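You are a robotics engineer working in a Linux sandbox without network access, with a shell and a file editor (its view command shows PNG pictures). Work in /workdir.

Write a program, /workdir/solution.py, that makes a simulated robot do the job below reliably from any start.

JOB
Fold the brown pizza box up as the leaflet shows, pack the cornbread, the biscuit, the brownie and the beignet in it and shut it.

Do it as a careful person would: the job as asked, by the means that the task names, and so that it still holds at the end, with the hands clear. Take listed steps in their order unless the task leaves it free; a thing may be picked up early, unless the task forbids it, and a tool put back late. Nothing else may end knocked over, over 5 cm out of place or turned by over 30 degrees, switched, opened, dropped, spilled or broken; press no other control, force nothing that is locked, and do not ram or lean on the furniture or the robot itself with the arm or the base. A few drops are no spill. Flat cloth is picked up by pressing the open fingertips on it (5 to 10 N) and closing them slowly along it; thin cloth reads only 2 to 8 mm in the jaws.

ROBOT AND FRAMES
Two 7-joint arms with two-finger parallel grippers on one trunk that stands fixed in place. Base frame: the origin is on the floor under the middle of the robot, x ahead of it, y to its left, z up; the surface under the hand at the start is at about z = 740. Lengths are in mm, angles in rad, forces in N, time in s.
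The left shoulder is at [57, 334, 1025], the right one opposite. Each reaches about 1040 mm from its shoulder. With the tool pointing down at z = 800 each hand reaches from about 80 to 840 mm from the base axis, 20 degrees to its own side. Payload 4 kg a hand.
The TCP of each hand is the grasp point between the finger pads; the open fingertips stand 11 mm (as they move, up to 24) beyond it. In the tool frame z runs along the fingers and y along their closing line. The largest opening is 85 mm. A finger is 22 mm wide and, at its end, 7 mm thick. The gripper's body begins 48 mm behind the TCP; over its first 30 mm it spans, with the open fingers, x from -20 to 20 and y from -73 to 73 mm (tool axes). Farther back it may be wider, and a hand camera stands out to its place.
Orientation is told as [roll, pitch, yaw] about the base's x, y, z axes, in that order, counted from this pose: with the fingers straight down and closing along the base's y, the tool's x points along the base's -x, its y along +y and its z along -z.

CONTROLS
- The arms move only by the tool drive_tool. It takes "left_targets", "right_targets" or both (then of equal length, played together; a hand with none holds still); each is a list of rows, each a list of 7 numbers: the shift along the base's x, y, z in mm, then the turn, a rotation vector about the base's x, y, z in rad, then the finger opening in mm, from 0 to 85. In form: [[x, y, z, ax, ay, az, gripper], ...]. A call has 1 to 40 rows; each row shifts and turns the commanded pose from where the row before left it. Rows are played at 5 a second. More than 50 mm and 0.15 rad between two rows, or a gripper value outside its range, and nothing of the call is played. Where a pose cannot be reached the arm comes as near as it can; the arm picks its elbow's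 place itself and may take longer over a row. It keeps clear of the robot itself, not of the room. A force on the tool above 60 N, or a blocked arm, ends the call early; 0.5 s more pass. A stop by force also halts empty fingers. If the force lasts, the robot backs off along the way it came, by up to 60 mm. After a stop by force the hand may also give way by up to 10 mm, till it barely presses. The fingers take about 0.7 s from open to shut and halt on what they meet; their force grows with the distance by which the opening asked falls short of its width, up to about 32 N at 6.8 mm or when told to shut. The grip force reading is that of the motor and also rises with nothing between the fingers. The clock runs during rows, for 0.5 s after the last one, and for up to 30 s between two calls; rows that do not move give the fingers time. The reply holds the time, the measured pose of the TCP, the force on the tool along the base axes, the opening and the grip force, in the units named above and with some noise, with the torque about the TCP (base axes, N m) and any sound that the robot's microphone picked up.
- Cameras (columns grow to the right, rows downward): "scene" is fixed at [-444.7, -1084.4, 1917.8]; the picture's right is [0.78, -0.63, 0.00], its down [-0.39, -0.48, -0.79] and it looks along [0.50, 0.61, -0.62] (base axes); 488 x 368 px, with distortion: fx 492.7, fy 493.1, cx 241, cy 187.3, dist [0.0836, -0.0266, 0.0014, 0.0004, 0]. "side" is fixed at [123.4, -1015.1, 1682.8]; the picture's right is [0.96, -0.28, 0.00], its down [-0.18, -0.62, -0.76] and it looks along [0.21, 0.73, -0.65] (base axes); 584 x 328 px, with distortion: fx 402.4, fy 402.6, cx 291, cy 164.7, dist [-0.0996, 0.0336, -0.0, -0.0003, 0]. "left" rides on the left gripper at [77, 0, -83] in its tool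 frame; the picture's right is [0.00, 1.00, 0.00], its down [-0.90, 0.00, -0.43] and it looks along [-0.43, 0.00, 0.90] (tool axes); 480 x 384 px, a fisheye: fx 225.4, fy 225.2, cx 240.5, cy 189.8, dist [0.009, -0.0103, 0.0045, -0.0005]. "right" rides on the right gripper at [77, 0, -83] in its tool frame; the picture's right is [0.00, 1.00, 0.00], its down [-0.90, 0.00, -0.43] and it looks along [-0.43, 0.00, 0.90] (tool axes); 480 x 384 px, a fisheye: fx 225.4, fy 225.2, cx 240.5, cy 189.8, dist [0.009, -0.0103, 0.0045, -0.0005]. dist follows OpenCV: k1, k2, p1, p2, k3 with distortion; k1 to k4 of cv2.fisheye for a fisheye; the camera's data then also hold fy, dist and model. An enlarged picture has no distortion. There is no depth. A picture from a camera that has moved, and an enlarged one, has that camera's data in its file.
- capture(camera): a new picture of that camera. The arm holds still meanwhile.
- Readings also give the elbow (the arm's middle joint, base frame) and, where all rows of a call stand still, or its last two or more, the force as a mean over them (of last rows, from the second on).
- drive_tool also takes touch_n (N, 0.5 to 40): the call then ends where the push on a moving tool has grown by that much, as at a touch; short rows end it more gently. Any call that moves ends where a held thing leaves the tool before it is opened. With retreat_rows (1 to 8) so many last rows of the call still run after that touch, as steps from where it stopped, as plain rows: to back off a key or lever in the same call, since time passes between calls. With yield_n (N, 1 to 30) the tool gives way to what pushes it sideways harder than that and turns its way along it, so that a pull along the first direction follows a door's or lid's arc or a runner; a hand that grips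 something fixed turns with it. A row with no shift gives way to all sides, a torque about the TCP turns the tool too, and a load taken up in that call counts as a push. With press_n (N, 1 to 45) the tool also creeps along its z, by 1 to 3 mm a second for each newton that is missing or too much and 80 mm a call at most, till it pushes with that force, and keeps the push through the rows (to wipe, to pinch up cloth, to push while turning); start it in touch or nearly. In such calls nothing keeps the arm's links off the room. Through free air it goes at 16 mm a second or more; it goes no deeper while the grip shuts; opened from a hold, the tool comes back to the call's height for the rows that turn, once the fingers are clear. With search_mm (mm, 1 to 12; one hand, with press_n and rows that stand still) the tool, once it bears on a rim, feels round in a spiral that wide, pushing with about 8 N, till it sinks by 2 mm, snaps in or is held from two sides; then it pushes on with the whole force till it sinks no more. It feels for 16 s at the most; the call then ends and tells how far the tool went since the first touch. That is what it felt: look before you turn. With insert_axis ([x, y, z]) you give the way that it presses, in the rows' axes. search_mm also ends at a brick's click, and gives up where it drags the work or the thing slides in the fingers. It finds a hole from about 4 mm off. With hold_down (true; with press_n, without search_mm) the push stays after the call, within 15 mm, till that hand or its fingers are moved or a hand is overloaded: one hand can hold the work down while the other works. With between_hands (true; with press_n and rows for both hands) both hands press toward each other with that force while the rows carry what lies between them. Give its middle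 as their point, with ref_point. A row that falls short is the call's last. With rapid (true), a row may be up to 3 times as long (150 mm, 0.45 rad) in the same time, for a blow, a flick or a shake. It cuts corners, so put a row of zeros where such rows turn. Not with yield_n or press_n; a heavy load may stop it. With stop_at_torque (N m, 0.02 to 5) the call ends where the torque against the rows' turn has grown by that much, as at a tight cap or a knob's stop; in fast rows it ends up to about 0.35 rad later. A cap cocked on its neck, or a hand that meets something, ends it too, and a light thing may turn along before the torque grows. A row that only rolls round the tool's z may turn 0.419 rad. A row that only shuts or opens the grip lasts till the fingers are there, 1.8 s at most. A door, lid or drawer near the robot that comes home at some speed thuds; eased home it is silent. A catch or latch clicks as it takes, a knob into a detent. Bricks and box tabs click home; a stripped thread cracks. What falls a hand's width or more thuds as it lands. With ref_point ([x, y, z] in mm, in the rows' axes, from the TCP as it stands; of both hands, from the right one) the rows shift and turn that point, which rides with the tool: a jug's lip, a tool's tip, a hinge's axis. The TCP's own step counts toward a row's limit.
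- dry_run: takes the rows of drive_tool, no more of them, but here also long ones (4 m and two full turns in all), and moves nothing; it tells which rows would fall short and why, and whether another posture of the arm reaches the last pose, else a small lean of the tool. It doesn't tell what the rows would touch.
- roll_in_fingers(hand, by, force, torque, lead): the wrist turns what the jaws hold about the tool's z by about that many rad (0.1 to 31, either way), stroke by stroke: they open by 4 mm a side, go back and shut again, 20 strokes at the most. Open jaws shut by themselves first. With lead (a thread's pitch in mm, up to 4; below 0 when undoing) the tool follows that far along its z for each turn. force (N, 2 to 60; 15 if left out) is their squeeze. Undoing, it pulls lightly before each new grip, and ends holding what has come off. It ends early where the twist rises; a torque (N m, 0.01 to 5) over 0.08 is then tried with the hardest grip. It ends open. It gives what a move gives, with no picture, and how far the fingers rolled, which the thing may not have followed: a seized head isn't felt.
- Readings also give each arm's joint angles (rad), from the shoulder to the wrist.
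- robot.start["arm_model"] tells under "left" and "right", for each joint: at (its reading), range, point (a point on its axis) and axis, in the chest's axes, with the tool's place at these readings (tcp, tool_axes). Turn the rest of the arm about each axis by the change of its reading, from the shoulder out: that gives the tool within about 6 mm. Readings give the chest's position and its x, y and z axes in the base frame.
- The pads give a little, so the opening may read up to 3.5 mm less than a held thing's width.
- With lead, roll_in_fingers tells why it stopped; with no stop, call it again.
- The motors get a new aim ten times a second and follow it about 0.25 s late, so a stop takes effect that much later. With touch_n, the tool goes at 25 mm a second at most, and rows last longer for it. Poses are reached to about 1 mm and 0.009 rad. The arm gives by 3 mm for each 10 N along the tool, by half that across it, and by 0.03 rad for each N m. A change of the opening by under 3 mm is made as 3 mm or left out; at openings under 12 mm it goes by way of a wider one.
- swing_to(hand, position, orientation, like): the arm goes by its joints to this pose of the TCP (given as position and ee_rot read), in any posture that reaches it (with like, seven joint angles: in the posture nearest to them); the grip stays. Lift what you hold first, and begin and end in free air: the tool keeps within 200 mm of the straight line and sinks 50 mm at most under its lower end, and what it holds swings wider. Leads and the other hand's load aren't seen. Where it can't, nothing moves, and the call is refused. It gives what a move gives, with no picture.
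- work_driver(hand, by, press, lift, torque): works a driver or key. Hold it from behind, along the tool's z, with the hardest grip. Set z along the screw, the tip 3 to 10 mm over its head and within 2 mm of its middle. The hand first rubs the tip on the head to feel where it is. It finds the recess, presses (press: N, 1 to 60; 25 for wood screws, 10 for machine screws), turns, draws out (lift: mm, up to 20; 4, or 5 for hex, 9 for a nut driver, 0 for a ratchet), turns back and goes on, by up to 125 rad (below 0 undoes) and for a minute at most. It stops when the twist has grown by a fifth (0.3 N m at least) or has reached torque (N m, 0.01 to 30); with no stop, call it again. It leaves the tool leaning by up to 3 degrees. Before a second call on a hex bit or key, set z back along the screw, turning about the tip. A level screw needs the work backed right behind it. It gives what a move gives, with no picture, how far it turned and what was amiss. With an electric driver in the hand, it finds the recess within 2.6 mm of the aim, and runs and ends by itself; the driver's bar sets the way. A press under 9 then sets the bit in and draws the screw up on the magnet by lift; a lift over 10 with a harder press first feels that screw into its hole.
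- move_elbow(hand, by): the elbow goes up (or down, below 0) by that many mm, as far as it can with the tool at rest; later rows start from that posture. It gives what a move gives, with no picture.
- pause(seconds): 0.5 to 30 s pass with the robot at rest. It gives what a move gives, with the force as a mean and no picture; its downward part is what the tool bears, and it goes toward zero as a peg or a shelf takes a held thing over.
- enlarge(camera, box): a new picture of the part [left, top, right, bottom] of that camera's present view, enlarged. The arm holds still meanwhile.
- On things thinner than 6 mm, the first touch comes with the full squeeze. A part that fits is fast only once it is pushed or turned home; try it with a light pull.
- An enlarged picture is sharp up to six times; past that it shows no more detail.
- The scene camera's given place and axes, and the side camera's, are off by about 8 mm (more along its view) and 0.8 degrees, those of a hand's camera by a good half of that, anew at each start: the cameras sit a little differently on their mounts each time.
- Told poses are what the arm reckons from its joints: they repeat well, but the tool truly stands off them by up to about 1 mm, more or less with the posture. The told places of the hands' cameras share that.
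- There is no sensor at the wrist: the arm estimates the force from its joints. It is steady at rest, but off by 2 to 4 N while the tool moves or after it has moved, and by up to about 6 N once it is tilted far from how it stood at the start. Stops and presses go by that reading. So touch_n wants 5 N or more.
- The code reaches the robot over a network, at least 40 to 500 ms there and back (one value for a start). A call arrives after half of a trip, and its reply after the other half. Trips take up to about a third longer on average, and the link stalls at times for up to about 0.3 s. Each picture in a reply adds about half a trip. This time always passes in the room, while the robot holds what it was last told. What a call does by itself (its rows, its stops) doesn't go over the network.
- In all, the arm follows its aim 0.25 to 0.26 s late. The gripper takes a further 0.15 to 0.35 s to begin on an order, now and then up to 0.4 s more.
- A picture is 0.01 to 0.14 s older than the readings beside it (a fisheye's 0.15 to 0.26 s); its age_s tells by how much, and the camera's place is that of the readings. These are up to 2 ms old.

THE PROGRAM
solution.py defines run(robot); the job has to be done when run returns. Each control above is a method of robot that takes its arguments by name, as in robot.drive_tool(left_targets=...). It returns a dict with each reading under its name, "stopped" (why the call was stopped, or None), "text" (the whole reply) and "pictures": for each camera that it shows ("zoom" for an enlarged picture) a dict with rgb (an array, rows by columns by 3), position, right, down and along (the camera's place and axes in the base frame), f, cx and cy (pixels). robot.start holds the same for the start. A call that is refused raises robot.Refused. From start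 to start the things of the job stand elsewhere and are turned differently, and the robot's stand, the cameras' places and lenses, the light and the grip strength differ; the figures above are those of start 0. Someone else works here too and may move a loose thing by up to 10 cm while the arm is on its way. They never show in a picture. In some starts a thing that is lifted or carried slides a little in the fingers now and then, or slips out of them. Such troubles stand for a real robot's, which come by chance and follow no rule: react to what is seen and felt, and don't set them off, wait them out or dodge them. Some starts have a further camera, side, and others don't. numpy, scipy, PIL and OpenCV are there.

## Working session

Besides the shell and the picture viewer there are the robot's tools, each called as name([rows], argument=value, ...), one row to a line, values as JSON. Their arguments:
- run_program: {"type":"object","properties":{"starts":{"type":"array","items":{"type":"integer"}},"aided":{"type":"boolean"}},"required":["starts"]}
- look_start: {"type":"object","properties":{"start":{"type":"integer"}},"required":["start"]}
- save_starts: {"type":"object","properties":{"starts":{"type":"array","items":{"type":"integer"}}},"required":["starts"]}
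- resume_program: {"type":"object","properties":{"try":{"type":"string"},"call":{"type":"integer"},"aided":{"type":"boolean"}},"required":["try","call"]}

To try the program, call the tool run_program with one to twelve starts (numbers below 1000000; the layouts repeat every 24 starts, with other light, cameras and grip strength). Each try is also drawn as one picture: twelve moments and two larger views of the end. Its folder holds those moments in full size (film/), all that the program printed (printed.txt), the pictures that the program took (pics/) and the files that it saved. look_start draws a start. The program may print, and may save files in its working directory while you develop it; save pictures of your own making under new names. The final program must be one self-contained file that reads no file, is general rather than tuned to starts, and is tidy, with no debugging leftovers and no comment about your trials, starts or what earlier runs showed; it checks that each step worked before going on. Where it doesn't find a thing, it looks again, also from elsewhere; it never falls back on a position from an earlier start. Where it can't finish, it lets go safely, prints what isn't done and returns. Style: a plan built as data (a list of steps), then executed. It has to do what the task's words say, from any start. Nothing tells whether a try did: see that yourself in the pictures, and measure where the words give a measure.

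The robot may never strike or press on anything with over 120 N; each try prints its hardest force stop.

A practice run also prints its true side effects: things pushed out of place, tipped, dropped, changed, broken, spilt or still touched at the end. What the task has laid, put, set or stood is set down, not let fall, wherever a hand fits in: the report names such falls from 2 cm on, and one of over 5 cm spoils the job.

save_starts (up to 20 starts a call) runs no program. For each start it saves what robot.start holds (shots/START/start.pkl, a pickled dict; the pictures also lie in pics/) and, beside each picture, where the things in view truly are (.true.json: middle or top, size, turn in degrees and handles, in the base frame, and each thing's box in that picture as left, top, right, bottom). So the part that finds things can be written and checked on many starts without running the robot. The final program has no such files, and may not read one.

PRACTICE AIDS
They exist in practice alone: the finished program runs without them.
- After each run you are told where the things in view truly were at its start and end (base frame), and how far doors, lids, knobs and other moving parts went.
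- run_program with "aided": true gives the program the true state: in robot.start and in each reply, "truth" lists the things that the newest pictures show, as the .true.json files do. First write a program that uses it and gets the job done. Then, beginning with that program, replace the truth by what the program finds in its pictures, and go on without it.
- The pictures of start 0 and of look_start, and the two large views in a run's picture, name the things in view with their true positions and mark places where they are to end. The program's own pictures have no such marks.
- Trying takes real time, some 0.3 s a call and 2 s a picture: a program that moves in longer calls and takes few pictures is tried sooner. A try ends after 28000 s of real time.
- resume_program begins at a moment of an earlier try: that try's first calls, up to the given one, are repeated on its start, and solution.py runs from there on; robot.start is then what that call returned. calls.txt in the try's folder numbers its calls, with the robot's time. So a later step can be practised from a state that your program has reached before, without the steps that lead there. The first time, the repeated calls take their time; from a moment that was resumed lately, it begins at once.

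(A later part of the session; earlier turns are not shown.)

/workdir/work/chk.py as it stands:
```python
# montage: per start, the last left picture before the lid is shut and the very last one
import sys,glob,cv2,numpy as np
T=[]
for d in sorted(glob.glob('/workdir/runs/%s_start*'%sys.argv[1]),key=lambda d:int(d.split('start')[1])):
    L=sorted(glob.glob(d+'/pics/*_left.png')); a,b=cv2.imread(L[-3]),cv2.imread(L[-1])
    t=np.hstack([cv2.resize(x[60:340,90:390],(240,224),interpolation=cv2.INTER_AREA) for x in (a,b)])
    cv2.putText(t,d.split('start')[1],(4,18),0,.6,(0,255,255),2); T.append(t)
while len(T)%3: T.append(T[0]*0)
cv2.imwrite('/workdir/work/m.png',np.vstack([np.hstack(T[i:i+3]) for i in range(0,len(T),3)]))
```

```bash
cd /workdir; python3 work/chk.py 069; cmp solution.py work/bak/final_069.py && cmp solution.py runs/069_start134/solution.py && echo same; grep -nE "#" solution.py | grep -v "# -----" | cut -c1-170; awk 'length>120' solution.py | wc -l; python3 -m pyflakes solution.py 2>&1 | head; grep -nE "truth|pickle|open\(|start [0-9]|trial" solution.py; cat runs/069_start*/printed.txt | sort | uniq -c
```

```text
same
19:WORK_YAW = {"left": 270, "right": 90}  # closing along u, cameras facing away from each other
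22:REACH = (290, 695)  # of the wrist from the shoulder
24:MOST_GIVE = 27  # an arm held back further than this counts as blocked
34:MISHAPS = (Trouble, ValueError, cv2.error)  # the last two come of pictures that show too little
171:                # Card that brushes past the jaws is told as a slip too: go on, the next look will tell.
196:            sag = np.interp(span, [350, 800], [0, 0.3])  # a stretched arm gives outward as it gives upward
247:# A panel hinges on its parent along a line through `hinge`, square to `outward`.
248:# All are given as they lie in the flat blank.
313:# `corner` is a radius, `top` the top face's share of the width, `squeeze` how far the jaws
314:# shut beyond the width, and `spot` the place in the box.
341:LEAFLET_INSET = 260  # from the table's near edge
381:        overexposed = self.rgb[..., 0] > 248  # there, red is reckoned from the other two
748:    arms.press({hand: 7 + 10 * ways[hand] / sum(ways.values()) for hand in HANDS})  # the pivot bears less
800:AJAR = 20  # from this angle on a fingertip gets under a panel
983:    bend, depth = max(45 - flap, 0), np.interp(flap, [30, 50], [26, 16])  # to keep the hand off the table
1064:    else:  # the wings of a lid that is already bent would jam on the ears, so the back wall goes first
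1085:# Heights of the fingertips above the ground that a pastry lies on, and above the table.
1087:LEAST_GRIP = 1.1  # N
1231:    still_there(job, name, (20, 5), may_hide=attempt > 0)  # in the hand's shadow
1330:FLAT, ROLLED = (237, -170), (122, -60)  # clearance and most_y, before and after the front wall is up
1331:ELBOW_ROOM = 425  # the least x at which the left arm gets to the near side of the box
0
python3.13: No module named pyflakes
     12 The box is folded, packed and shut.
      1 pack the beignet: the fingers do not feel the beignet
      1 pack the biscuit: the biscuit has been moved
      3 pack the biscuit: the fingers do not feel the biscuit
      6 pack the brownie: the fingers do not feel the brownie
      2 pack the cornbread: the fingers do not feel the cornbread
```

View /workdir/work/m.png

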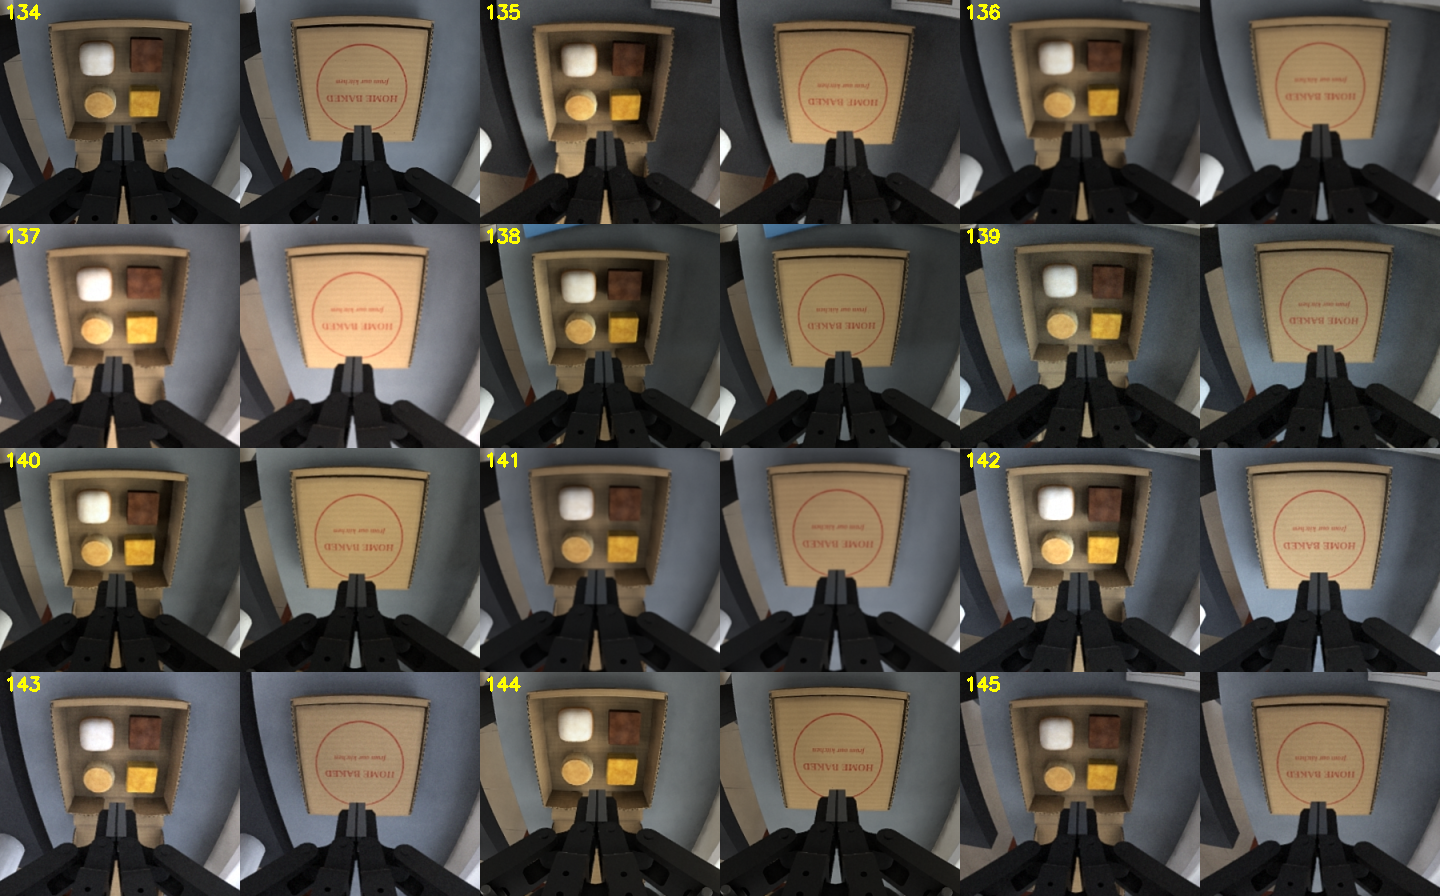

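View /workdir/runs/069_start144/film.png

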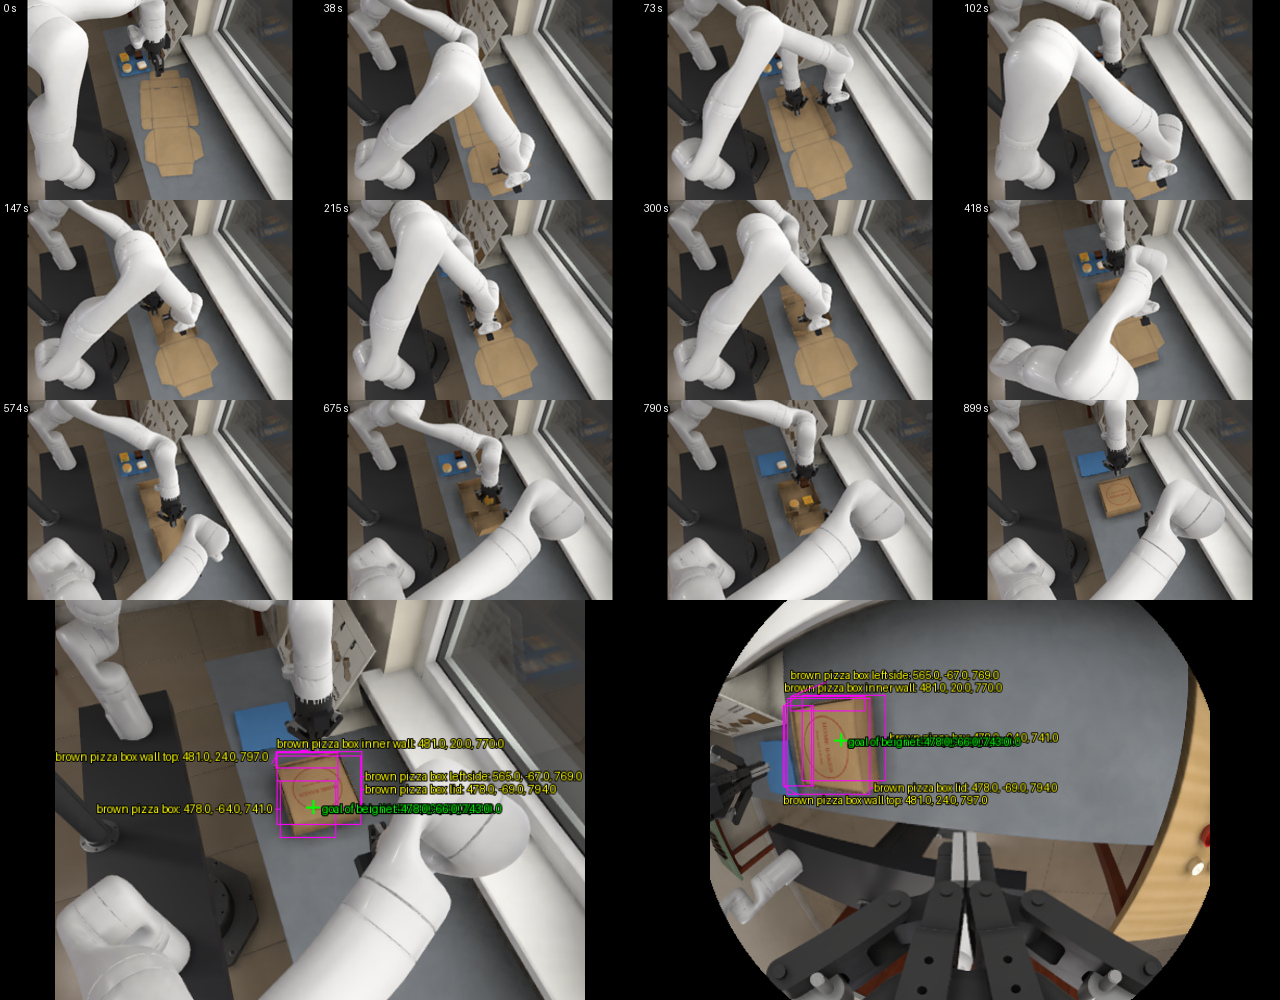

